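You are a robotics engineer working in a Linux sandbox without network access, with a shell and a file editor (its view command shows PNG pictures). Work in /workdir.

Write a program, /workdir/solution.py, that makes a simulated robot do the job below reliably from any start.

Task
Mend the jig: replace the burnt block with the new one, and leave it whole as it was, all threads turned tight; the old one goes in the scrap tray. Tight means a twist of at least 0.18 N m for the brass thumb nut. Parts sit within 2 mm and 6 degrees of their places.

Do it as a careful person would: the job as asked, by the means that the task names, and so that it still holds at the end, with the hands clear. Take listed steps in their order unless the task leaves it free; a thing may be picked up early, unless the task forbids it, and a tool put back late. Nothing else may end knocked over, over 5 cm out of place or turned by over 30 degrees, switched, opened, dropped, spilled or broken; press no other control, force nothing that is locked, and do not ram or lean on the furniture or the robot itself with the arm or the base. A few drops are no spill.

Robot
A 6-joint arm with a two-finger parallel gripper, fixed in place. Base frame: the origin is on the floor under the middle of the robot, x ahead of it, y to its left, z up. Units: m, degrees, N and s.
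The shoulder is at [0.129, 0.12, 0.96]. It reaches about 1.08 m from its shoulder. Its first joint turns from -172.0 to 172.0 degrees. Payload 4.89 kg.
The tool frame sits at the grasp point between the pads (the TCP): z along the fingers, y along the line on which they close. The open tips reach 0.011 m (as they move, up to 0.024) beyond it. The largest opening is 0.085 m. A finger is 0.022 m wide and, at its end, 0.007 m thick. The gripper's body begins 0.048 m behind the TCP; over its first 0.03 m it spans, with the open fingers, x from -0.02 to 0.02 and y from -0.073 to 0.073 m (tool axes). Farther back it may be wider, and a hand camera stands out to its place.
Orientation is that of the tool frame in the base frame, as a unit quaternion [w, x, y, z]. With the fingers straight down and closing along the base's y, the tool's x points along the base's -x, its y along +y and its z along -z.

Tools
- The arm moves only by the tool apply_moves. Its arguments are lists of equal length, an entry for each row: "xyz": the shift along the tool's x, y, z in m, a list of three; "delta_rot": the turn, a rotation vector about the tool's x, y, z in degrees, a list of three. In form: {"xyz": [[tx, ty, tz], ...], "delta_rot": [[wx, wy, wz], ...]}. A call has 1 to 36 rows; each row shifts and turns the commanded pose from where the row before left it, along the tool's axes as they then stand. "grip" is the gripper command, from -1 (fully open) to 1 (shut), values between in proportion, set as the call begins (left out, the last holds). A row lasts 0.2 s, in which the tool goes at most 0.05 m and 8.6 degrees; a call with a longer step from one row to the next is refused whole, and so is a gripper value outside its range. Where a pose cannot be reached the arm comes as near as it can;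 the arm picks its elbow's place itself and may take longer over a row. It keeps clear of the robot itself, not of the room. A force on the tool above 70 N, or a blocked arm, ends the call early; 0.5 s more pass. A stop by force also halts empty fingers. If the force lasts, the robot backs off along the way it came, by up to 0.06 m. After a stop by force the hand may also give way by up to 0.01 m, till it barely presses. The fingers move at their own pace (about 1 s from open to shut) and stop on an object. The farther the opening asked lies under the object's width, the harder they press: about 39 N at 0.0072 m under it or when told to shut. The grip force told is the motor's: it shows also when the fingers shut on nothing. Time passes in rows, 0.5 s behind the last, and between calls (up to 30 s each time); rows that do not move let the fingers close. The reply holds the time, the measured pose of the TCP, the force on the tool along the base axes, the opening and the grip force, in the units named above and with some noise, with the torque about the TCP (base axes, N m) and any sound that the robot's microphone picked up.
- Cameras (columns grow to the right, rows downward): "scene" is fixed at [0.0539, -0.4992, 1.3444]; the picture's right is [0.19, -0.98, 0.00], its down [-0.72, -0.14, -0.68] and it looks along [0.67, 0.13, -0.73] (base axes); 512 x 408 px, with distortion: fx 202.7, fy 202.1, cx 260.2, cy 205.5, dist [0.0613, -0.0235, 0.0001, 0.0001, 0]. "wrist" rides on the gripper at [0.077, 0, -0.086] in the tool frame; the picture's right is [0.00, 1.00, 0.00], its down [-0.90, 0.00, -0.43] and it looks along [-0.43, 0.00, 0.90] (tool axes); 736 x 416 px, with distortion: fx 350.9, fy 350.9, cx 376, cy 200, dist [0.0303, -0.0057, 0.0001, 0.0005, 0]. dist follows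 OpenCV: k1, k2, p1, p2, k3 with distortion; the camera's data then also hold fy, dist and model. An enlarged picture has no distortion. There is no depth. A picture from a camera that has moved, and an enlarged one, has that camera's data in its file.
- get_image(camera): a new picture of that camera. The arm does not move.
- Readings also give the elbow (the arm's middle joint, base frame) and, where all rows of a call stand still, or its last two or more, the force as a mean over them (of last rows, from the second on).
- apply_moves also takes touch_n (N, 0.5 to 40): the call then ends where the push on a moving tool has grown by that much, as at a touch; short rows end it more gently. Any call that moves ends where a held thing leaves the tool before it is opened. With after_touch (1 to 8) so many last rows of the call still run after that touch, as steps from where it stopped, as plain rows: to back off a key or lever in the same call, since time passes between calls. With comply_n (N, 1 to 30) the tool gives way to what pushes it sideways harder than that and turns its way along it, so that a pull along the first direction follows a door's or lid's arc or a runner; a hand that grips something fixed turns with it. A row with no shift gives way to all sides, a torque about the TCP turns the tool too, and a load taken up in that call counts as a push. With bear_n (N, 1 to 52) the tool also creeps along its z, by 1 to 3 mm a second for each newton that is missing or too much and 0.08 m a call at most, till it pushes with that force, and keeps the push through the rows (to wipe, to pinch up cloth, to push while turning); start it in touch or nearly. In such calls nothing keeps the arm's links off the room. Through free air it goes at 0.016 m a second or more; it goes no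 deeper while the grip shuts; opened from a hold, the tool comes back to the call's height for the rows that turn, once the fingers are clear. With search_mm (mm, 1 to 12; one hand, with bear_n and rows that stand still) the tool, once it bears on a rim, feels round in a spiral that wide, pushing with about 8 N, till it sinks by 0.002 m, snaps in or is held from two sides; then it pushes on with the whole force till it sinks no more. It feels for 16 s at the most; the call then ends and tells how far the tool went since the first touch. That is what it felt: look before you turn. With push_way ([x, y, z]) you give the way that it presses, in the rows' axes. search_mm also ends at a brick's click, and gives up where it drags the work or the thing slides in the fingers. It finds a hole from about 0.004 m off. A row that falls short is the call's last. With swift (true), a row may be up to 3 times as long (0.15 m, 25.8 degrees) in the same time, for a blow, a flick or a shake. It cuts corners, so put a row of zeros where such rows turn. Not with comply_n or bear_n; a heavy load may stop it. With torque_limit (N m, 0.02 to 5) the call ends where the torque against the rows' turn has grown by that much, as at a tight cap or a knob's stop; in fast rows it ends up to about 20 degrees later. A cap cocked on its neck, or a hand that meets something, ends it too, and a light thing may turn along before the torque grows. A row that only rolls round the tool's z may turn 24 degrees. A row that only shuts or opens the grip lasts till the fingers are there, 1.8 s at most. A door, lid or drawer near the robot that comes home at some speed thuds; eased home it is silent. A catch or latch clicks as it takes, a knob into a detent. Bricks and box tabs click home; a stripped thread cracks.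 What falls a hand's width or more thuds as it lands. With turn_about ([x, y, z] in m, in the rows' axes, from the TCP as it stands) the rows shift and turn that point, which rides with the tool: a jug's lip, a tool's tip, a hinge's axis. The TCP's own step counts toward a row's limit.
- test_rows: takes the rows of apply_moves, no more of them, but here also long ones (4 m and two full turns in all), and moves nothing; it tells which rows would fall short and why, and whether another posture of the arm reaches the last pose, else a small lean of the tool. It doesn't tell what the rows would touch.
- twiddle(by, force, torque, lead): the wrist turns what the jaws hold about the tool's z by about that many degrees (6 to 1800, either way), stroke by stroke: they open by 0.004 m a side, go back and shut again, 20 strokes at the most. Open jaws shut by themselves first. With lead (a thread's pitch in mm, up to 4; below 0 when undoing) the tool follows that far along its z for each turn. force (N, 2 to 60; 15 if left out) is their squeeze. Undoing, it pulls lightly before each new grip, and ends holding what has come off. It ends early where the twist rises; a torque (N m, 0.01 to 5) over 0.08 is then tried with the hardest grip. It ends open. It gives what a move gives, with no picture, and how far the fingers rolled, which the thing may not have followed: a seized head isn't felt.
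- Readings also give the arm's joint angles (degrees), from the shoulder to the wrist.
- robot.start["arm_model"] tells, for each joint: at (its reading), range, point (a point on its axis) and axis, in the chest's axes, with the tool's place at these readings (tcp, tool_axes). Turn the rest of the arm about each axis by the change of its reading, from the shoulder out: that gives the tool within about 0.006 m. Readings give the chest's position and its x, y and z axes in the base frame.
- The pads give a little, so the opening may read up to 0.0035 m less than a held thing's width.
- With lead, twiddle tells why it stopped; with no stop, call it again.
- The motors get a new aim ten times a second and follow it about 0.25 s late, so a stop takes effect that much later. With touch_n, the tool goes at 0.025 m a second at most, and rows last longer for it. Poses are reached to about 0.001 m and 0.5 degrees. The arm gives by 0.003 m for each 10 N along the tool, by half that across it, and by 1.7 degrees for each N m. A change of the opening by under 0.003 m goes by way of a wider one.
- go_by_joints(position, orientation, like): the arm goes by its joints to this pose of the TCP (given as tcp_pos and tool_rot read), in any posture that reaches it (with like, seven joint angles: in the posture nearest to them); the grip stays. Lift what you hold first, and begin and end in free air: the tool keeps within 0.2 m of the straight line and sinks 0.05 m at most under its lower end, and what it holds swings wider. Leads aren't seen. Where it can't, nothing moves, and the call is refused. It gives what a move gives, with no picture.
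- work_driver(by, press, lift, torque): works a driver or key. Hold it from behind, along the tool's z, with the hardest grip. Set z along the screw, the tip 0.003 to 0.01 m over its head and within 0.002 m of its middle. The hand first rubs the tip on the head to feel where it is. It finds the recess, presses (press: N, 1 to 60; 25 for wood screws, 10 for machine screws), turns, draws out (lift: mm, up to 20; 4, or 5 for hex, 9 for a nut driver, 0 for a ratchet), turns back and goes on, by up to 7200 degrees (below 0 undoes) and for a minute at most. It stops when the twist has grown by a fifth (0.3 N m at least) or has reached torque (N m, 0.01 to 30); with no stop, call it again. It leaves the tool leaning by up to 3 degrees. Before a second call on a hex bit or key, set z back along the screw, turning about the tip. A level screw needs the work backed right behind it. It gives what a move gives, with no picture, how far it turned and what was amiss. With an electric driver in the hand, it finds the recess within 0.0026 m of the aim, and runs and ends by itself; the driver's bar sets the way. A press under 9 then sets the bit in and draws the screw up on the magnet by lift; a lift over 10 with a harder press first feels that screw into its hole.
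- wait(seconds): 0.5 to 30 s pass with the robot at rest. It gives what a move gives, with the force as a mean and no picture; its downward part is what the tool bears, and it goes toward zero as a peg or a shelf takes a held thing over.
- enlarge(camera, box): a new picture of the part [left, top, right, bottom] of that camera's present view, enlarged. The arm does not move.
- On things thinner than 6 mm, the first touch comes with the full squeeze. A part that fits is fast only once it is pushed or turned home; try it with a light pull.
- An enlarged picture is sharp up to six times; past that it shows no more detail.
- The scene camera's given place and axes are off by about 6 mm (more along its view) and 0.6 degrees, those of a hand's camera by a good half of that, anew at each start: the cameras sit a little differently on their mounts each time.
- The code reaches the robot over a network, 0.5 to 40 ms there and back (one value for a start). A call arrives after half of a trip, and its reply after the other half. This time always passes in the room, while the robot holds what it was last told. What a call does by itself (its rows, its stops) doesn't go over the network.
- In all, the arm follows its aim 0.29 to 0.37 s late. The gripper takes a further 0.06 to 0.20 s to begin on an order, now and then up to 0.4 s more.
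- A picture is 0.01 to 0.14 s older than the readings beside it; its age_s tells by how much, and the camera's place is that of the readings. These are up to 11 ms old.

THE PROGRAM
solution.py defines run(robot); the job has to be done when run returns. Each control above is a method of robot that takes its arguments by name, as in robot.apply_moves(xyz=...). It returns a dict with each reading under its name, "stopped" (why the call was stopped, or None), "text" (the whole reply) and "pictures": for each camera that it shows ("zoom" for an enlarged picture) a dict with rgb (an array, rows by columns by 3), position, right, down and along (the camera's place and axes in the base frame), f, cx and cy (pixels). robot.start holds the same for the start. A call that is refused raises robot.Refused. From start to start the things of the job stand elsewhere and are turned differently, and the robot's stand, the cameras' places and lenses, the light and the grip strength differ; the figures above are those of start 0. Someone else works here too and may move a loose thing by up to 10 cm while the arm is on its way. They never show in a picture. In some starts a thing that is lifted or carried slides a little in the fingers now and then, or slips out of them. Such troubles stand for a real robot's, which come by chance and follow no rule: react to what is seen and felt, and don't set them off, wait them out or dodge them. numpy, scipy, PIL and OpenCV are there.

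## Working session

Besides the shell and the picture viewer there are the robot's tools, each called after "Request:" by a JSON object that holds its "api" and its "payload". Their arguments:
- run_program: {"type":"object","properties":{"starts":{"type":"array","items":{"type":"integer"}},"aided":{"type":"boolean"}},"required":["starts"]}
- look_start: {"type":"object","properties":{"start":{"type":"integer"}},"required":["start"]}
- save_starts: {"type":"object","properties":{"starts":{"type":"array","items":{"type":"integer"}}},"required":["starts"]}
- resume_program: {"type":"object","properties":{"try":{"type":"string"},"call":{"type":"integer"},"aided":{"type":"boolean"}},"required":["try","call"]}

Start 0 reads:
t: 0.0
tcp_pos: [0.5267, -0.1127, 1.0149]
tool_rot: [0.0, 0.0, 1.0, 0.0]
contact_force: [-0.1, -0.1, 0.6]
wrist_torque: [0.02, -0.02, -0.01]
width: 0.0852
grasp_force: 0.2
joint angles: [-29.8, -1.3, 0.0, 110.3, 109.1, 90.0, -29.8]
elbow: [0.0539, 0.0103, 1.383]
chest position: [0.0001, -0.0001, 0.9599]
chest axes: [[1.0, 0.0, 0.0], [0.0, 1.0, 0.0], [0.0, 0.0, 1.0]]
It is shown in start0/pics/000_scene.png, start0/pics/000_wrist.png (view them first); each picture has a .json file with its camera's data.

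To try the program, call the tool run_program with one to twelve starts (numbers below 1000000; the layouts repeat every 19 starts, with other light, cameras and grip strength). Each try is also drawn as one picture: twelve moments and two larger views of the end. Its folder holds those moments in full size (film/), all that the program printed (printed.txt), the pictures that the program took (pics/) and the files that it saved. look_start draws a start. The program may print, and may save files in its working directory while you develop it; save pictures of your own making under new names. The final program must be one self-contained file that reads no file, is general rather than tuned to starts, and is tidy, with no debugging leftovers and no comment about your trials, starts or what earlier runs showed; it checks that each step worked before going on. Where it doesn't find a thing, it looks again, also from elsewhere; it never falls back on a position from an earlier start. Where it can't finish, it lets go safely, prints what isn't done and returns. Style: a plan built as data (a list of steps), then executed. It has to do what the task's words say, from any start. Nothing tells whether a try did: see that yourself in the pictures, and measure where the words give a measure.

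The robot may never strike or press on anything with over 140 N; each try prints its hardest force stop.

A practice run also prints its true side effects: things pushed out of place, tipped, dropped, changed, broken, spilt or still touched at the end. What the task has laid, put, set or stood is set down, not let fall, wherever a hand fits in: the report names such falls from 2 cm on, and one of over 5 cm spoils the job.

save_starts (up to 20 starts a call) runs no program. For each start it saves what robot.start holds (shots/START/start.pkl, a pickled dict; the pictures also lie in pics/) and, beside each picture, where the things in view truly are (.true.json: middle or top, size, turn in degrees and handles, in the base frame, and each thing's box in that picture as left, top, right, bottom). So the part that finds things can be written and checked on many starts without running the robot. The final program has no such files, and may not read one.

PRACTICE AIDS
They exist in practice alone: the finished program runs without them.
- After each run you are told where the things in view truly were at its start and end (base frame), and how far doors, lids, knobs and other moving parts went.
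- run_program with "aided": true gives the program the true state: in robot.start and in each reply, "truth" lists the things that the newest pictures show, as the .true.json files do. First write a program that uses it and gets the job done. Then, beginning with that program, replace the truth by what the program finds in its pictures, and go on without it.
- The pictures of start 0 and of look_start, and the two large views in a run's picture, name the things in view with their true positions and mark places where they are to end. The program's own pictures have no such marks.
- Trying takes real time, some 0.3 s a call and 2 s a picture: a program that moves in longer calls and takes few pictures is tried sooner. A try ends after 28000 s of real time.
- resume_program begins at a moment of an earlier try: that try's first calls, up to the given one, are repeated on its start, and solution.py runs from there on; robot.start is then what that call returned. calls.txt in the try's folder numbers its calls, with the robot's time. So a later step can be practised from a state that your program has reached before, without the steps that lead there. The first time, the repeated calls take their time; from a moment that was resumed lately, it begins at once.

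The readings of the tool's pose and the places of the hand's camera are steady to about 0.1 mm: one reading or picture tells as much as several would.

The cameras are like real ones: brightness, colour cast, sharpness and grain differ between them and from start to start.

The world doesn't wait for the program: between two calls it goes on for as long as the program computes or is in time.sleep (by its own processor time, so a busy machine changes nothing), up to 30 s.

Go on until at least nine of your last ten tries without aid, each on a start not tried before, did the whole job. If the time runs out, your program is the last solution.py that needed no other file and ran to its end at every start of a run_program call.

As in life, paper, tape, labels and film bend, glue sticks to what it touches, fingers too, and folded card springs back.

```bash
cd /workdir; ls -laR . | head -50; cat start0/pics/*.json; nproc; free -g; python3 -c "import cv2, scipy, numpy; print(cv2.__version__, scipy.__version__, numpy.__version__)"
```

```text
.:
total 16
drwxr-xr-x  4 agent agent 4096 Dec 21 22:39 .
drwxr-xr-x 22 root  root  4096 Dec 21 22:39 ..
drwxr-xr-x  2 agent agent 4096 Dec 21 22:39 pics
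drwxr-xr-x  3 agent agent 4096 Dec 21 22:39 start0

./pics:
total 8
drwxr-xr-x 2 agent agent 4096 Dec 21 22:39 .
drwxr-xr-x 4 agent agent 4096 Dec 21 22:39 ..

./start0:
total 12
drwxr-xr-x 3 agent agent 4096 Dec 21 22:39 .
drwxr-xr-x 4 agent agent 4096 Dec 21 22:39 ..
drwxr-xr-x 2 agent agent 4096 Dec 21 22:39 pics

./start0/pics:
total 548
drwxr-xr-x 2 agent agent   4096 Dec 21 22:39 .
drwxr-xr-x 3 agent agent   4096 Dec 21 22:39 ..
-rw-r--r-- 1 agent agent    277 Jan  1  1970 000_scene.json
-rw-r--r-- 1 agent agent 251875 Jan  1  1970 000_scene.png
-rw-r--r-- 1 agent agent    275 Jan  1  1970 000_wrist.json
-rw-r--r-- 1 agent agent 290430 Jan  1  1970 000_wrist.png
{"position": [0.0539, -0.4992, 1.3444], "right": [0.1852, -0.9827, 0.0], "down": [-0.7211, -0.1359, -0.6794], "along": [0.6676, 0.1258, -0.7338], "f": 202.7, "cx": 260.2, "cy": 205.5, "fy": 202.1, "dist": [0.0613, -0.0235, 0.0001, 0.0001, 0], "model": "radial", "age_s": 0.037}{"position": [0.4502, -0.1128, 1.1005], "right": [0.0016, 1.0, 0.0003], "down": [0.9028, -0.0016, 0.4301], "along": [0.4301, -0.0004, -0.9028], "f": 350.9, "cx": 376.0, "cy": 200.0, "fy": 350.9, "dist": [0.0303, -0.0057, 0.0001, 0.0005, 0], "model": "radial", "age_s": 0.037}2
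               total        used        free      shared  buff/cache   available
Mem:               3           0           3           0           0           3
Swap:              0           0           0
4.12.0 1.16.1 2.3.5
```

View /workdir/start0/pics/000_scene.png

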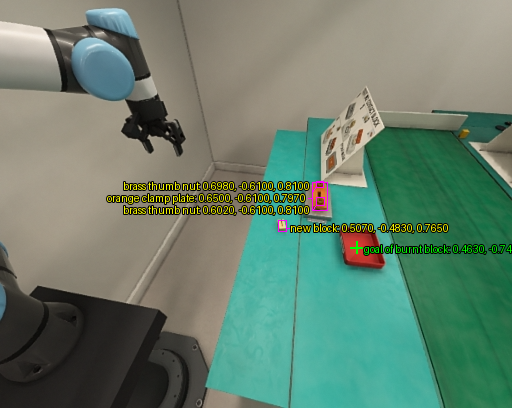

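View /workdir/start0/pics/000_wrist.png

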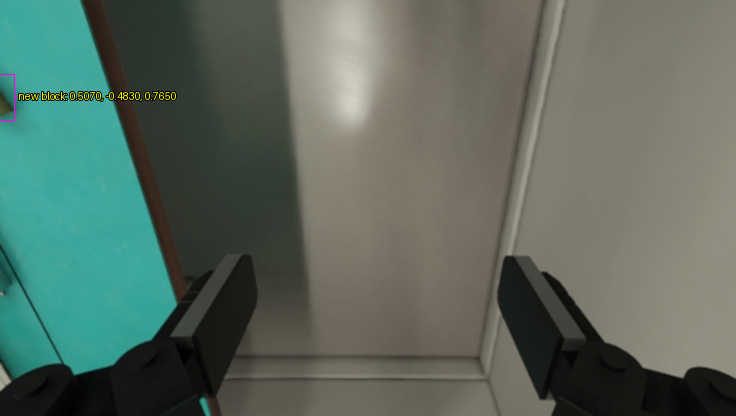

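Request:
{"api": "save_starts", "payload": {"starts": [0,1,2,3,4,5,6,7,8,9,10,11,12,13,14,15,16,17,18]}}

```text
shots/0: start.pkl, pics/000_scene.true.json, pics/000_wrist.true.json
shots/1: start.pkl, pics/000_scene.true.json, pics/000_wrist.true.json
shots/2: start.pkl, pics/000_scene.true.json, pics/000_wrist.true.json
shots/3: start.pkl, pics/000_scene.true.json, pics/000_wrist.true.json
shots/4: start.pkl, pics/000_scene.true.json, pics/000_wrist.true.json
shots/5: start.pkl, pics/000_scene.true.json, pics/000_wrist.true.json
shots/6: start.pkl, pics/000_scene.true.json, pics/000_wrist.true.json
shots/7: start.pkl, pics/000_scene.true.json, pics/000_wrist.true.json
shots/8: start.pkl, pics/000_scene.true.json, pics/000_wrist.true.json
shots/9: start.pkl, pics/000_scene.true.json, pics/000_wrist.true.json
shots/10: start.pkl, pics/000_scene.true.json, pics/000_wrist.true.json
shots/11: start.pkl, pics/000_scene.true.json, pics/000_wrist.true.json
shots/12: start.pkl, pics/000_scene.true.json, pics/000_wrist.true.json
shots/13: start.pkl, pics/000_scene.true.json, pics/000_wrist.true.json
shots/14: start.pkl, pics/000_scene.true.json, pics/000_wrist.true.json
shots/15: start.pkl, pics/000_scene.true.json, pics/000_wrist.true.json
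shots/16: start.pkl, pics/000_scene.true.json, pics/000_wrist.true.json
shots/17: start.pkl, pics/000_scene.true.json, pics/000_wrist.true.json
shots/18: start.pkl, pics/000_scene.true.json, pics/000_wrist.true.json
```

Request:
{"api": "look_start", "payload": {"start": 1}}

```text
t: 0.0
tcp_pos: [0.2122, -0.5199, 1.0594]
tool_rot: [0.0, 0.0, 1.0, 0.0]
contact_force: [-0.4, 0.1, -0.4]
wrist_torque: [-0.04, -0.02, 0.04]
width: 0.0853
grasp_force: 0.1
joint angles: [-88.0, 5.6, 0.0, 96.4, 102.0, 90.0, -88.0]
elbow: [0.0677, -0.0412, 1.3836]
chest position: [-0.0, -0.0, 0.96]
chest axes: [[1.0, 0.0, 0.0], [0.0, 1.0, 0.0], [0.0, 0.0, 1.0]]
pictures: runs/002_start1/pics/000_scene.png, runs/002_start1/pics/000_wrist.png
```

```bash
cd /workdir; cat shots/0/pics/*.true.json; echo; python3 -c "
import pickle
d=pickle.load(open('shots/0/start.pkl','rb'))
for k,v in d.items():
    if k=='pictures':
        for c,p in v.items(): print(c,{a:(b if a!='rgb' else b.shape) for a,b in p.items()})
    else: print(k,repr(v))
"; ls -R shots/0 runs
```

```text
{"time_s": 0.0, "things": [{"name": "orange clamp plate", "centre": [0.65, -0.61, 0.797], "size": [0.136, 0.052, 0.01], "yaw": 180.0, "tilt": 0, "foot_top_z": [0.792, 0.802], "box": [312, 182, 327, 210]}, {"name": "new block", "centre": [0.507, -0.483, 0.765], "size": [0.04, 0.024, 0.03], "yaw": -163.0, "tilt": 0, "foot_top_z": [0.75, 0.779], "box": [278, 220, 286, 231]}, {"name": "brass thumb nut", "centre": [0.698, -0.61, 0.81], "size": [0.028, 0.028, 0.015], "yaw": -180.0, "tilt": 0, "foot_top_z": [0.802, 0.817], "box": [316, 181, 323, 187]}, {"name": "brass thumb nut", "centre": [0.602, -0.61, 0.81], "size": [0.028, 0.028, 0.015], "yaw": -180.0, "tilt": 0, "foot_top_z": [0.802, 0.817], "box": [316, 197, 324, 205]}, {"name":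 "scrap tray", "top": [0.463, -0.743, 0.754], "size": [0.12, 0.1], "yaw": -177.0}]}{"time_s": 0.0, "things": [{"name": "orange clamp plate", "centre": [0.65, -0.61, 0.797], "size": [0.136, 0.052, 0.01], "yaw": 180.0, "tilt": 0, "foot_top_z": [0.792, 0.802]}, {"name": "new block", "centre": [0.507, -0.483, 0.765], "size": [0.04, 0.024, 0.03], "yaw": -163.0, "tilt": 0, "foot_top_z": [0.75, 0.779], "box": [-14, 74, 14, 120]}, {"name": "brass thumb nut", "centre": [0.698, -0.61, 0.81], "size": [0.028, 0.028, 0.015], "yaw": -180.0, "tilt": 0, "foot_top_z": [0.802, 0.817]}, {"name": "brass thumb nut", "centre": [0.602, -0.61, 0.81], "size": [0.028, 0.028, 0.015], "yaw": -180.0, "tilt": 0, "foot_top_z": [0.802, 0.817]}, {"name": "scrap tray", "top": [0.463, -0.743, 0.754], "size": [0.12, 0.1], "yaw": -177.0}]}
stopped None
text 't: 0.0\ntcp_pos: [0.5267, -0.1127, 1.0149]\ntool_rot: [0.0, 0.0, 1.0, 0.0]\ncontact_force: [-0.1, -0.1, 0.6]\nwrist_torque: [0.02, -0.02, -0.01]\nwidth: 0.0852\ngrasp_force: 0.2\njoint angles: [-29.8, -1.3, 0.0, 110.3, 109.1, 90.0, -29.8]\nelbow: [0.0539, 0.0103, 1.383]\nchest position: [0.0001, -0.0001, 0.9599]\nchest axes: [[1.0, 0.0, 0.0], [0.0, 1.0, 0.0], [0.0, 0.0, 1.0]]'
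t 0.0
tcp_pos [0.5267, -0.1127, 1.0149]
tool_rot [0.0, 0.0, 1.0, 0.0]
contact_force [-0.1, -0.1, 0.6]
wrist_torque [0.02, -0.02, -0.01]
width 0.0852
grasp_force 0.2
joint angles [-29.8, -1.3, 0.0, 110.3, 109.1, 90.0, -29.8]
elbow [0.0539, 0.0103, 1.383]
chest position [0.0001, -0.0001, 0.9599]
chest axes [[1.0, 0.0, 0.0], [0.0, 1.0, 0.0], [0.0, 0.0, 1.0]]
scene {'position': array([ 0.0539, -0.4992,  1.3444]), 'right': array([ 0.1852, -0.9827,  0.    ]), 'down': array([-0.7211, -0.1359, -0.6794]), 'along': array([ 0.6676,  0.1258, -0.7338]), 'f': 202.7, 'cx': 260.2, 'cy': 205.5, 'fy': 202.1, 'dist': array([ 0.0613, -0.0235,  0.0001,  0.0001,  0.    ]), 'model': 'radial', 'age_s': 0.037, 'rgb': (408, 512, 3)}
wrist {'position': array([ 0.4502, -0.1128,  1.1005]), 'right': array([1.6e-03, 1.0e+00, 3.0e-04]), 'down': array([ 0.9028, -0.0016,  0.4301]), 'along': array([ 4.301e-01, -4.000e-04, -9.028e-01]), 'f': 350.9, 'cx': 376.0, 'cy': 200.0, 'fy': 350.9, 'dist': array([ 0.0303, -0.0057,  0.0001,  0.0005,  0.    ]), 'model': 'radial', 'age_s': 0.037, 'rgb': (416, 736, 3)}
arm_model {'at': [-29.79, -1.3, 0.0, 110.35, 109.05, 90.01, -29.79], 'range': [[-170.0, 170.0], [-95.0, 112.0], [0.0, 0.0], [2.0, 164.0], [-66.0, 273.0], [-170.0, 170.0], [-175.0, 175.0]], 'point': [[0.06, 0.0, 0.0], [0.1286, 0.1198, 0.0], [0.1286, 0.1198, 0.0], [0.0551, 0.0109, 0.4249], [0.3767, -0.1732, 0.297], [0.4398, -0.063, 0.297], [0.5266, -0.1127, 0.197]], 'axis': [[0.0, 0.0, 1.0], [0.4968, 0.8678, 0.0], [0.0, 0.0, 0.0], [0.4968, 0.8678, 0.0], [-0.4968, -0.8678, 0.0], [-0.8679, 0.4968, -0.0001], [0.0, -0.0002, -1.0]], 'slides': [False, False, False, False, False, False, False], 'tcp': [0.5266, -0.1127, 0.0549], 'tool_axes': [[-1.0, 0.0, 0.0], [0.0, 1.0, -0.0002], [0.0, -0.0002, -1.0]]}
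runs:
002_start1

runs/002_start1:
pics

runs/002_start1/pics:
000_scene.json
000_scene.png
000_wrist.json
000_wrist.png

shots/0:
pics
start.pkl

shots/0/pics:
000_scene.json
000_scene.png
000_scene.true.json
000_wrist.json
000_wrist.png
000_wrist.true.json
```

View /workdir/runs/002_start1/pics/000_scene.png

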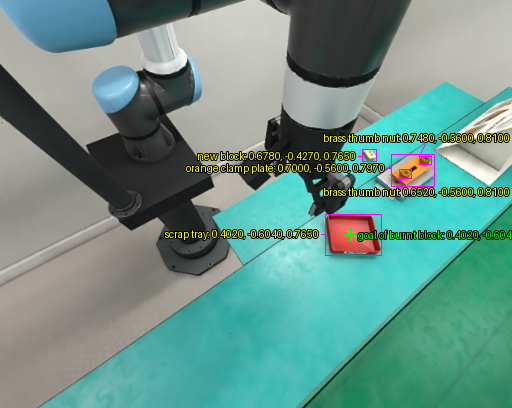

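View /workdir/runs/002_start1/pics/000_wrist.png

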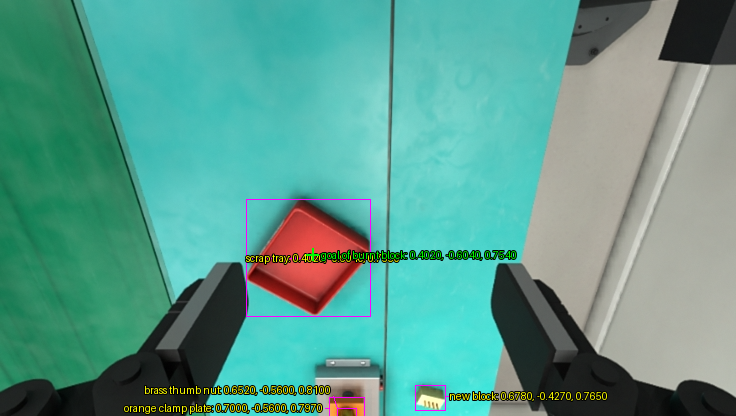

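```bash
cd /workdir; cat > /tmp/summ.py <<'E'
import pickle,json,numpy as np,cv2
ims=[];ws=[]
for s in range(19):
    d=pickle.load(open(f'shots/{s}/start.pkl','rb'))
    t=json.load(open(f'shots/{s}/pics/000_scene.true.json'))
    sc=d['pictures']['scene'];w=d['pictures']['wrist']
    print(s,'tcp',d['tcp_pos'],d['tool_rot'],d['joint angles'],'chest',d['chest position'],'cam',sc['position'],sc['f'],sc['rgb'].shape,w['f'],w['rgb'].shape, w['position']-np.array(d['tcp_pos']))
    for th in t['things']:
        print('    ',th['name'],th.get('centre',th.get('top')),th['size'],th['yaw'],th.get('foot_top_z'),th.get('box'))
    im=cv2.resize(sc['rgb'][:,:,::-1],(512,408)); cv2.putText(im,str(s),(5,25),0,0.8,(0,0,255),2); ims.append(im)
    im=cv2.resize(w['rgb'][:,:,::-1],(512,290)); cv2.putText(im,str(s),(5,25),0,0.8,(0,0,255),2); ws.append(im)
ims.append(ims[0]*0);ws.append(ws[0]*0)
cv2.imwrite('/tmp/a.png',np.vstack([np.hstack(ims[i*4:i*4+4]) for i in range(3)]))
cv2.imwrite('/tmp/b.png',np.vstack([np.hstack(ims[i*4:i*4+4]) for i in range(3,5)]))
cv2.imwrite('/tmp/c.png',np.vstack([np.hstack(ws[i*4:i*4+4]) for i in range(5)]))
E
python3 /tmp/summ.py
```

```text
0 tcp [0.5267, -0.1127, 1.0149] [0.0, 0.0, 1.0, 0.0] [-29.8, -1.3, 0.0, 110.3, 109.1, 90.0, -29.8] chest [0.0001, -0.0001, 0.9599] cam [ 0.0539 -0.4992  1.3444] 202.7 (408, 512, 3) 350.9 (416, 736, 3) [-0.0765 -0.0001  0.0856]
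     orange clamp plate [0.65, -0.61, 0.797] [0.136, 0.052, 0.01] 180.0 [0.792, 0.802] [312, 182, 327, 210]
     new block [0.507, -0.483, 0.765] [0.04, 0.024, 0.03] -163.0 [0.75, 0.779] [278, 220, 286, 231]
     brass thumb nut [0.698, -0.61, 0.81] [0.028, 0.028, 0.015] -180.0 [0.802, 0.817] [316, 181, 323, 187]
     brass thumb nut [0.602, -0.61, 0.81] [0.028, 0.028, 0.015] -180.0 [0.802, 0.817] [316, 197, 324, 205]
     scrap tray [0.463, -0.743, 0.754] [0.12, 0.1] -177.0 None None
1 tcp [0.2122, -0.5199, 1.0594] [0.0, 0.0, 1.0, 0.0] [-88.0, 5.6, 0.0, 96.4, 102.0, 90.0, -88.0] chest [-0.0, -0.0, 0.96] cam [ 0.0517 -0.6477  1.3436] 213.6 (408, 512, 3) 350.9 (416, 736, 3) [-0.0766 -0.0004  0.0856]
     orange clamp plate [0.7, -0.56, 0.797] [0.136, 0.052, 0.01] 180.0 [0.792, 0.802] [391, 154, 434, 186]
     new block [0.678, -0.427, 0.765] [0.04, 0.024, 0.03] -108.0 [0.75, 0.779] [362, 149, 376, 161]
     brass thumb nut [0.748, -0.56, 0.81] [0.028, 0.028, 0.015] -180.0 [0.802, 0.817] [419, 156, 431, 164]
     brass thumb nut [0.652, -0.56, 0.81] [0.028, 0.028, 0.015] -180.0 [0.802, 0.817] [399, 169, 411, 178]
     scrap tray [0.402, -0.604, 0.754] [0.12, 0.1] -36.0 None None
     scrap tray [0.402, -0.604, 0.765] [0.13, 0.11, 0.03] -36.0 [0.75, 0.78] [325, 214, 381, 255]
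2 tcp [0.345, -0.2919, 1.1111] [0.0, 0.0, 1.0, -0.001] [-64.9, -14.5, 0.0, 107.2, 92.7, 90.0, -64.9] chest [0.0, -0.0001, 0.9598] cam [ 0.0544 -0.6479  1.3453] 222.6 (408, 512, 3) 350.9 (416, 736, 3) [-0.0771 -0.0005  0.0856]
     orange clamp plate [0.7, -0.51, 0.797] [0.136, 0.052, 0.01] 180.0 [0.792, 0.802] [286, 216, 311, 243]
     new block [0.669, -0.386, 0.765] [0.04, 0.024, 0.03] 41.0 [0.75, 0.779] [262, 225, 271, 236]
     brass thumb nut [0.748, -0.51, 0.81] [0.028, 0.028, 0.015] -180.0 [0.802, 0.817] [300, 215, 308, 221]
     brass thumb nut [0.652, -0.51, 0.81] [0.028, 0.028, 0.015] -180.0 [0.802, 0.817] [292, 229, 300, 237]
     scrap tray [0.428, -0.646, 0.754] [0.12, 0.1] 173.0 None None
3 tcp [0.5532, 0.1934, 1.0231] [0.0, 0.0, 1.0, 0.0] [6.8, 5.2, 0.0, 102.3, 107.5, 90.0, 6.8] chest [-0.0001, 0.0001, 0.9599] cam [0.2227 0.4968 1.3446] 260.1 (408, 512, 3) 350.9 (416, 736, 3) [-0.0765  0.0002  0.0857]
     orange clamp plate [0.785, 0.205, 0.797] [0.136, 0.052, 0.01] -135.0 [0.792, 0.802] [153, 192, 201, 208]
     new block [0.893, 0.15, 0.765] [0.04, 0.024, 0.03] 111.0 [0.75, 0.779] [167, 179, 180, 192]
     brass thumb nut [0.819, 0.239, 0.81] [0.028, 0.028, 0.015] -135.0 [0.802, 0.817] [156, 193, 166, 202]
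     brass thumb nut [0.751, 0.171, 0.81] [0.028, 0.028, 0.015] -135.0 [0.802, 0.817] [188, 191, 198, 199]
     burnt block [0.785, 0.205, 0.789] [0.04, 0.024, 0.03] -135.0 [0.774, 0.804] None
     scrap tray [0.614, 0.031, 0.754] [0.12, 0.1] 106.0 None None
     scrap tray [0.614, 0.031, 0.765] [0.13, 0.11, 0.03] 106.0 [0.75, 0.78] [233, 183, 279, 222]
4 tcp [0.5301, -0.2234, 1.0388] [0.0, 0.0, 1.0, -0.001] [-40.3, 3.3, 0.0, 101.9, 105.3, 90.0, -40.3] chest [-0.0001, 0.0001, 0.9602] cam [ 0.401  -0.4981  1.3432] 191.7 (408, 512, 3) 350.9 (416, 736, 3) [-0.0763 -0.0001  0.086 ]
     orange clamp plate [0.65, -0.56, 0.797] [0.136, 0.052, 0.01] 180.0 [0.792, 0.802] [322, 241, 377, 285]
     new block [0.454, -0.553, 0.765] [0.04, 0.024, 0.03] -138.0 [0.75, 0.779] [277, 287, 290, 307]
     brass thumb nut [0.698, -0.56, 0.81] [0.028, 0.028, 0.015] -180.0 [0.802, 0.817] [360, 247, 372, 258]
     brass thumb nut [0.602, -0.56, 0.81] [0.028, 0.028, 0.015] -180.0 [0.802, 0.817] [331, 265, 343, 276]
     burnt block [0.65, -0.56, 0.789] [0.04, 0.024, 0.03] 180.0 [0.774, 0.804] [345, 258, 354, 266]
     scrap tray [0.388, -0.656, 0.754] [0.12, 0.1] 175.0 None None
5 tcp [0.1962, -0.4408, 1.0964] [0.0, 0.0, 1.0, -0.001] [-89.7, -6.6, 0.0, 103.0, 96.5, 90.0, -89.7] chest [0.0, -0.0001, 0.96] cam [ 0.0532 -0.6472  1.3446] 206.8 (408, 512, 3) 350.9 (416, 736, 3) [-0.0765 -0.0002  0.0859]
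     orange clamp plate [0.65, -0.51, 0.797] [0.136, 0.052, 0.01] 180.0 [0.792, 0.802] [326, 204, 357, 231]
     new block [0.411, -0.593, 0.765] [0.04, 0.024, 0.03] -137.0 [0.75, 0.779] [321, 273, 334, 289]
     brass thumb nut [0.698, -0.51, 0.81] [0.028, 0.028, 0.015] -180.0 [0.802, 0.817] [345, 204, 354, 210]
     brass thumb nut [0.602, -0.51, 0.81] [0.028, 0.028, 0.015] -180.0 [0.802, 0.817] [333, 217, 341, 224]
     burnt block [0.65, -0.51, 0.789] [0.04, 0.024, 0.03] 180.0 [0.774, 0.804] None
     scrap tray [0.296, -0.572, 0.754] [0.12, 0.1] 175.0 None None
     scrap tray [0.296, -0.572, 0.765] [0.13, 0.11, 0.03] 175.0 [0.75, 0.78] [271, 274, 331, 341]
6 tcp [0.3041, 0.363, 1.0486] [0.0, 0.0, 1.0, 0.0] [38.3, -8.8, 0.0, 112.0, 103.2, 90.0, 38.2] chest [0.0, 0.0002, 0.96] cam [0.2199 0.6474 1.5035] 208.1 (408, 512, 3) 350.9 (416, 736, 3) [-0.0768  0.0006  0.0858]
     orange clamp plate [0.82, 0.24, 0.797] [0.136, 0.052, 0.01] -135.0 [0.792, 0.802] [80, 179, 122, 211]
     new block [0.74, 0.107, 0.765] [0.04, 0.024, 0.03] 51.0 [0.75, 0.779] [130, 166, 143, 177]
     brass thumb nut [0.854, 0.274, 0.81] [0.028, 0.028, 0.015] -135.0 [0.802, 0.817] [81, 196, 91, 204]
     brass thumb nut [0.786, 0.206, 0.81] [0.028, 0.028, 0.015] -135.0 [0.802, 0.817] [106, 180, 115, 188]
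     scrap tray [0.66, -0.016, 0.754] [0.12, 0.1] -99.0 None None
7 tcp [0.2855, -0.5332, 1.0742] [0.0, 0.0, 1.0, 0.0] [-80.5, 10.3, 0.0, 88.8, 99.1, 90.0, -80.5] chest [-0.0, 0.0, 0.96] cam [ 0.399  -0.6515  1.3432] 191.7 (408, 512, 3) 350.9 (416, 736, 3) [-0.0772 -0.0006  0.0857]
     orange clamp plate [0.6, -0.56, 0.797] [0.136, 0.052, 0.01] 180.0 [0.792, 0.802] [176, 320, 238, 381]
     new block [0.522, -0.636, 0.765] [0.04, 0.024, 0.03] -124.0 [0.75, 0.779] [218, 288, 229, 306]
     brass thumb nut [0.648, -0.56, 0.81] [0.028, 0.028, 0.015] -180.0 [0.802, 0.817] [180, 357, 194, 374]
     brass thumb nut [0.552, -0.56, 0.81] [0.028, 0.028, 0.015] -180.0 [0.802, 0.817] [218, 330, 231, 346]
     burnt block [0.6, -0.56, 0.789] [0.04, 0.024, 0.03] 180.0 [0.774, 0.804] [201, 344, 213, 355]
     scrap tray [0.354, -0.526, 0.754] [0.12, 0.1] 127.0 None None
     scrap tray [0.354, -0.526, 0.765] [0.13, 0.11, 0.03] 127.0 [0.75, 0.78] [268, 270, 327, 332]
8 tcp [0.3142, -0.3282, 1.0604] [0.0, -0.001, 1.0, -0.001] [-71.0, -12.6, 0.0, 113.2, 100.7, 90.1, -71.1] chest [-0.0, -0.0001, 0.9601] cam [ 0.0519 -0.4985  1.5034] 237.0 (408, 512, 3) 350.9 (416, 736, 3) [-0.0761  0.0005  0.0859]
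     orange clamp plate [0.65, -0.51, 0.797] [0.136, 0.052, 0.01] 180.0 [0.792, 0.802] [352, 152, 387, 187]
     new block [0.519, -0.374, 0.765] [0.04, 0.024, 0.03] 96.0 [0.75, 0.779] [306, 173, 320, 185]
     brass thumb nut [0.698, -0.51, 0.81] [0.028, 0.028, 0.015] -180.0 [0.802, 0.817] [374, 153, 384, 161]
     brass thumb nut [0.602, -0.51, 0.81] [0.028, 0.028, 0.015] -180.0 [0.802, 0.817] [360, 172, 369, 180]
     burnt block [0.65, -0.51, 0.789] [0.04, 0.024, 0.03] 180.0 [0.774, 0.804] [367, 166, 373, 172]
     scrap tray [0.472, -0.591, 0.754] [0.12, 0.1] 103.0 None None
     scrap tray [0.472, -0.591, 0.765] [0.13, 0.11, 0.03] 103.0 [0.75, 0.78] [336, 201, 388, 247]
9 tcp [0.1192, -0.4242, 1.019] [0.0, 0.0, 1.0, 0.0] [-100.3, -9.1, 0.0, 116.7, 107.6, 90.0, -100.3] chest [0.0001, 0.0, 0.96] cam [ 0.3982 -0.6488  1.3432] 191.7 (408, 512, 3) 350.9 (416, 736, 3) [-0.0774 -0.0003  0.0857]
     orange clamp plate [0.6, -0.56, 0.797] [0.136, 0.052, 0.01] 180.0 [0.792, 0.802] [307, 300, 363, 371]
     new block [0.604, -0.68, 0.765] [0.04, 0.024, 0.03] 76.0 [0.75, 0.779] [282, 353, 303, 374]
     brass thumb nut [0.648, -0.56, 0.81] [0.028, 0.028, 0.015] -180.0 [0.802, 0.817] [343, 347, 358, 364]
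     brass thumb nut [0.552, -0.56, 0.81] [0.028, 0.028, 0.015] -180.0 [0.802, 0.817] [316, 307, 329, 321]
     burnt block [0.6, -0.56, 0.789] [0.04, 0.024, 0.03] 180.0 [0.774, 0.804] [328, 326, 339, 339]
     scrap tray [0.303, -0.649, 0.754] [0.12, 0.1] 154.0 None None
     scrap tray [0.303, -0.649, 0.765] [0.13, 0.11, 0.03] 154.0 [0.75, 0.78] [219, 226, 260, 277]
10 tcp [0.5545, 0.3185, 1.1042] [0.001, -0.001, 1.0, 0.0] [19.6, 11.1, 0.0, 83.4, 94.6, 90.0, 19.6] chest [-0.0001, 0.0, 0.9601] cam [0.2238 0.6478 1.3448] 253.4 (408, 512, 3) 350.9 (416, 736, 3) [-0.0755  0.0004  0.0825]
     orange clamp plate [0.82, 0.17, 0.797] [0.136, 0.052, 0.01] -135.0 [0.792, 0.802] [272, 176, 311, 191]
     new block [0.755, 0.027, 0.765] [0.04, 0.024, 0.03] -131.0 [0.75, 0.779] [326, 184, 338, 194]
     brass thumb nut [0.854, 0.204, 0.81] [0.028, 0.028, 0.015] -135.0 [0.802, 0.817] [275, 175, 283, 182]
     brass thumb nut [0.786, 0.136, 0.81] [0.028, 0.028, 0.015] -135.0 [0.802, 0.817] [301, 179, 310, 186]
     burnt block [0.82, 0.17, 0.789] [0.04, 0.024, 0.03] -135.0 [0.774, 0.804] None
     scrap tray [0.611, -0.092, 0.754] [0.12, 0.1] -142.0 None None
11 tcp [0.3562, -0.3103, 1.1054] [0.0, 0.0, 1.0, 0.0] [-64.5, -11.3, 0.0, 105.6, 94.3, 90.0, -64.6] chest [-0.0, -0.0003, 0.9601] cam [ 0.0533 -0.65    1.5039] 221.4 (408, 512, 3) 350.9 (416, 736, 3) [-0.0767 -0.0006  0.0859]
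     orange clamp plate [0.75, -0.51, 0.797] [0.136, 0.052, 0.01] 180.0 [0.792, 0.802] [224, 158, 239, 182]
     new block [0.614, -0.46, 0.765] [0.04, 0.024, 0.03] -81.0 [0.75, 0.779] [213, 196, 223, 204]
     brass thumb nut [0.798, -0.51, 0.81] [0.028, 0.028, 0.015] -180.0 [0.802, 0.817] [230, 157, 236, 163]
     brass thumb nut [0.702, -0.51, 0.81] [0.028, 0.028, 0.015] -180.0 [0.802, 0.817] [227, 173, 234, 179]
     burnt block [0.75, -0.51, 0.789] [0.04, 0.024, 0.03] 180.0 [0.774, 0.804] None
     scrap tray [0.481, -0.563, 0.754] [0.12, 0.1] -159.0 None None
     scrap tray [0.481, -0.563, 0.765] [0.13, 0.11, 0.03] -159.0 [0.75, 0.78] [222, 208, 260, 247]
12 tcp [0.5587, -0.2348, 1.0358] [0.0, 0.0, 1.0, -0.001] [-39.3, 7.6, 0.0, 97.7, 105.4, 90.0, -39.3] chest [-0.0, 0.0001, 0.96] cam [ 0.221  -0.4988  1.503 ] 219.2 (408, 512, 3) 350.9 (416, 736, 3) [-0.0768  0.0008  0.0856]
     orange clamp plate [0.65, -0.61, 0.797] [0.136, 0.052, 0.01] 180.0 [0.792, 0.802] [362, 197, 404, 235]
     new block [0.495, -0.626, 0.765] [0.04, 0.024, 0.03] 59.0 [0.75, 0.779] [341, 243, 353, 256]
     brass thumb nut [0.698, -0.61, 0.81] [0.028, 0.028, 0.015] -180.0 [0.802, 0.817] [391, 201, 401, 210]
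     brass thumb nut [0.602, -0.61, 0.81] [0.028, 0.028, 0.015] -180.0 [0.802, 0.817] [369, 219, 380, 228]
     burnt block [0.65, -0.61, 0.789] [0.04, 0.024, 0.03] 180.0 [0.774, 0.804] [379, 213, 387, 219]
     scrap tray [0.355, -0.711, 0.754] [0.12, 0.1] 174.0 None None
13 tcp [0.5286, 0.1862, 1.0712] [0.0, 0.0, 1.0, 0.0] [6.3, 0.1, 0.0, 100.5, 100.6, 90.0, 6.3] chest [-0.0001, 0.0001, 0.9599] cam [0.2244 0.6463 1.3475] 220.8 (408, 512, 3) 350.9 (416, 736, 3) [-0.0772  0.0004  0.0857]
     orange clamp plate [0.785, 0.134, 0.797] [0.136, 0.052, 0.01] -135.0 [0.792, 0.802] [250, 299, 287, 312]
     new block [0.723, 0.224, 0.765] [0.04, 0.024, 0.03] -50.0 [0.75, 0.779] [257, 328, 266, 343]
     brass thumb nut [0.819, 0.168, 0.81] [0.028, 0.028, 0.015] -135.0 [0.802, 0.817] [253, 297, 260, 305]
     brass thumb nut [0.751, 0.1, 0.81] [0.028, 0.028, 0.015] -135.0 [0.802, 0.817] [278, 299, 285, 307]
     burnt block [0.785, 0.134, 0.789] [0.04, 0.024, 0.03] -135.0 [0.774, 0.804] None
     scrap tray [0.687, -0.118, 0.754] [0.12, 0.1] -142.0 None None
14 tcp [0.1239, -0.4472, 1.0651] [0.0, 0.0, 1.0, 0.0] [-99.1, -7.2, 0.0, 108.2, 101.0, 90.0, -99.1] chest [-0.0001, -0.0001, 0.9602] cam [ 0.3998 -0.649   1.5029] 213.7 (408, 512, 3) 350.9 (416, 736, 3) [-0.077  -0.0004  0.0854]
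     orange clamp plate [0.6, -0.61, 0.797] [0.136, 0.052, 0.01] 180.0 [0.792, 0.802] [301, 228, 346, 250]
     new block [0.375, -0.676, 0.765] [0.04, 0.024, 0.03] -55.0 [0.75, 0.779] [246, 243, 258, 257]
     brass thumb nut [0.648, -0.61, 0.81] [0.028, 0.028, 0.015] -180.0 [0.802, 0.817] [335, 236, 345, 245]
     brass thumb nut [0.552, -0.61, 0.81] [0.028, 0.028, 0.015] -180.0 [0.802, 0.817] [305, 232, 314, 241]
     burnt block [0.6, -0.61, 0.789] [0.04, 0.024, 0.03] 180.0 [0.774, 0.804] [319, 236, 328, 241]
     scrap tray [0.434, -0.49, 0.754] [0.12, 0.1] 61.0 None None
     scrap tray [0.434, -0.49, 0.765] [0.13, 0.11, 0.03] 61.0 [0.75, 0.78] [253, 174, 299, 222]
15 tcp [0.2184, -0.5826, 1.0939] [0.0, 0.0, 1.0, 0.0] [-87.6, 13.4, 0.0, 82.1, 95.5, 90.0, -87.6] chest [0.0, 0.0, 0.9599] cam [ 0.3992 -0.6485  1.5031] 241.0 (408, 512, 3) 350.9 (416, 736, 3) [-0.0774  0.0003  0.0858]
     orange clamp plate [0.65, -0.56, 0.797] [0.136, 0.052, 0.01] 180.0 [0.792, 0.802] [332, 271, 388, 313]
     new block [0.476, -0.659, 0.765] [0.04, 0.024, 0.03] -133.0 [0.75, 0.779] [278, 288, 294, 301]
     brass thumb nut [0.698, -0.56, 0.81] [0.028, 0.028, 0.015] -180.0 [0.802, 0.817] [372, 294, 385, 306]
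     brass thumb nut [0.602, -0.56, 0.81] [0.028, 0.028, 0.015] -180.0 [0.802, 0.817] [339, 277, 350, 288]
     burnt block [0.65, -0.56, 0.789] [0.04, 0.024, 0.03] 180.0 [0.774, 0.804] [354, 287, 364, 296]
     scrap tray [0.482, -0.466, 0.754] [0.12, 0.1] -112.0 None None
     scrap tray [0.482, -0.466, 0.765] [0.13, 0.11, 0.03] -112.0 [0.75, 0.78] [286, 210, 341, 264]
16 tcp [0.339, -0.4757, 1.1066] [0.0, 0.0, 1.0, 0.0] [-73.7, 6.0, 0.0, 89.0, 95.0, 90.0, -73.7] chest [0.0001, -0.0002, 0.9598] cam [ 0.0529 -0.6478  1.3441] 204.0 (408, 512, 3) 350.9 (416, 736, 3) [-0.0763 -0.0003  0.0854]
     orange clamp plate [0.65, -0.56, 0.797] [0.136, 0.052, 0.01] 180.0 [0.792, 0.802] [319, 175, 349, 204]
     new block [0.476, -0.627, 0.765] [0.04, 0.024, 0.03] 122.0 [0.75, 0.779] [321, 231, 335, 241]
     brass thumb nut [0.698, -0.56, 0.81] [0.028, 0.028, 0.015] -180.0 [0.802, 0.817] [337, 175, 346, 181]
     brass thumb nut [0.602, -0.56, 0.81] [0.028, 0.028, 0.015] -180.0 [0.802, 0.817] [326, 190, 334, 197]
     burnt block [0.65, -0.56, 0.789] [0.04, 0.024, 0.03] 180.0 [0.774, 0.804] None
     scrap tray [0.365, -0.61, 0.754] [0.12, 0.1] -102.0 None None
     scrap tray [0.365, -0.61, 0.765] [0.13, 0.11, 0.03] -102.0 [0.75, 0.78] [279, 231, 337, 287]
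17 tcp [0.4043, -0.402, 1.109] [0.0, 0.0, 1.0, 0.0] [-64.1, 2.9, 0.0, 92.0, 94.9, 90.0, -64.1] chest [-0.0, 0.0001, 0.9601] cam [ 0.0537 -0.5007  1.3443] 203.0 (408, 512, 3) 350.9 (416, 736, 3) [-0.0771 -0.0005  0.0855]
     orange clamp plate [0.6, -0.51, 0.797] [0.136, 0.052, 0.01] 180.0 [0.792, 0.802] [226, 178, 244, 206]
     new block [0.545, -0.417, 0.765] [0.04, 0.024, 0.03] 64.0 [0.75, 0.779] [205, 208, 219, 218]
     brass thumb nut [0.648, -0.51, 0.81] [0.028, 0.028, 0.015] -180.0 [0.802, 0.817] [229, 177, 236, 183]
     brass thumb nut [0.552, -0.51, 0.81] [0.028, 0.028, 0.015] -180.0 [0.802, 0.817] [231, 194, 240, 201]
     burnt block [0.6, -0.51, 0.789] [0.04, 0.024, 0.03] 180.0 [0.774, 0.804] None
     scrap tray [0.26, -0.587, 0.754] [0.12, 0.1] -167.0 None None
     scrap tray [0.26, -0.587, 0.765] [0.13, 0.11, 0.03] -167.0 [0.75, 0.78] [250, 251, 305, 310]
18 tcp [0.5229, -0.1427, 1.079] [0.0, 0.0, 1.0, 0.0] [-33.2, -2.9, 0.0, 102.2, 99.3, 90.0, -33.2] chest [-0.0, 0.0, 0.9602] cam [ 0.0544 -0.6488  1.3449] 205.1 (408, 512, 3) 350.9 (416, 736, 3) [-0.077  -0.0007  0.0859]
     orange clamp plate [0.65, -0.56, 0.797] [0.136, 0.052, 0.01] 180.0 [0.792, 0.802] [266, 202, 286, 229]
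     new block [0.642, -0.398, 0.765] [0.04, 0.024, 0.03] 99.0 [0.75, 0.779] [232, 212, 243, 220]
     brass thumb nut [0.698, -0.56, 0.81] [0.028, 0.028, 0.015] -180.0 [0.802, 0.817] [276, 201, 283, 207]
     brass thumb nut [0.602, -0.56, 0.81] [0.028, 0.028, 0.015] -180.0 [0.802, 0.817] [270, 216, 278, 224]
     burnt block [0.65, -0.56, 0.789] [0.04, 0.024, 0.03] 180.0 [0.774, 0.804] None
     scrap tray [0.448, -0.616, 0.754] [0.12, 0.1] 77.0 None None
```

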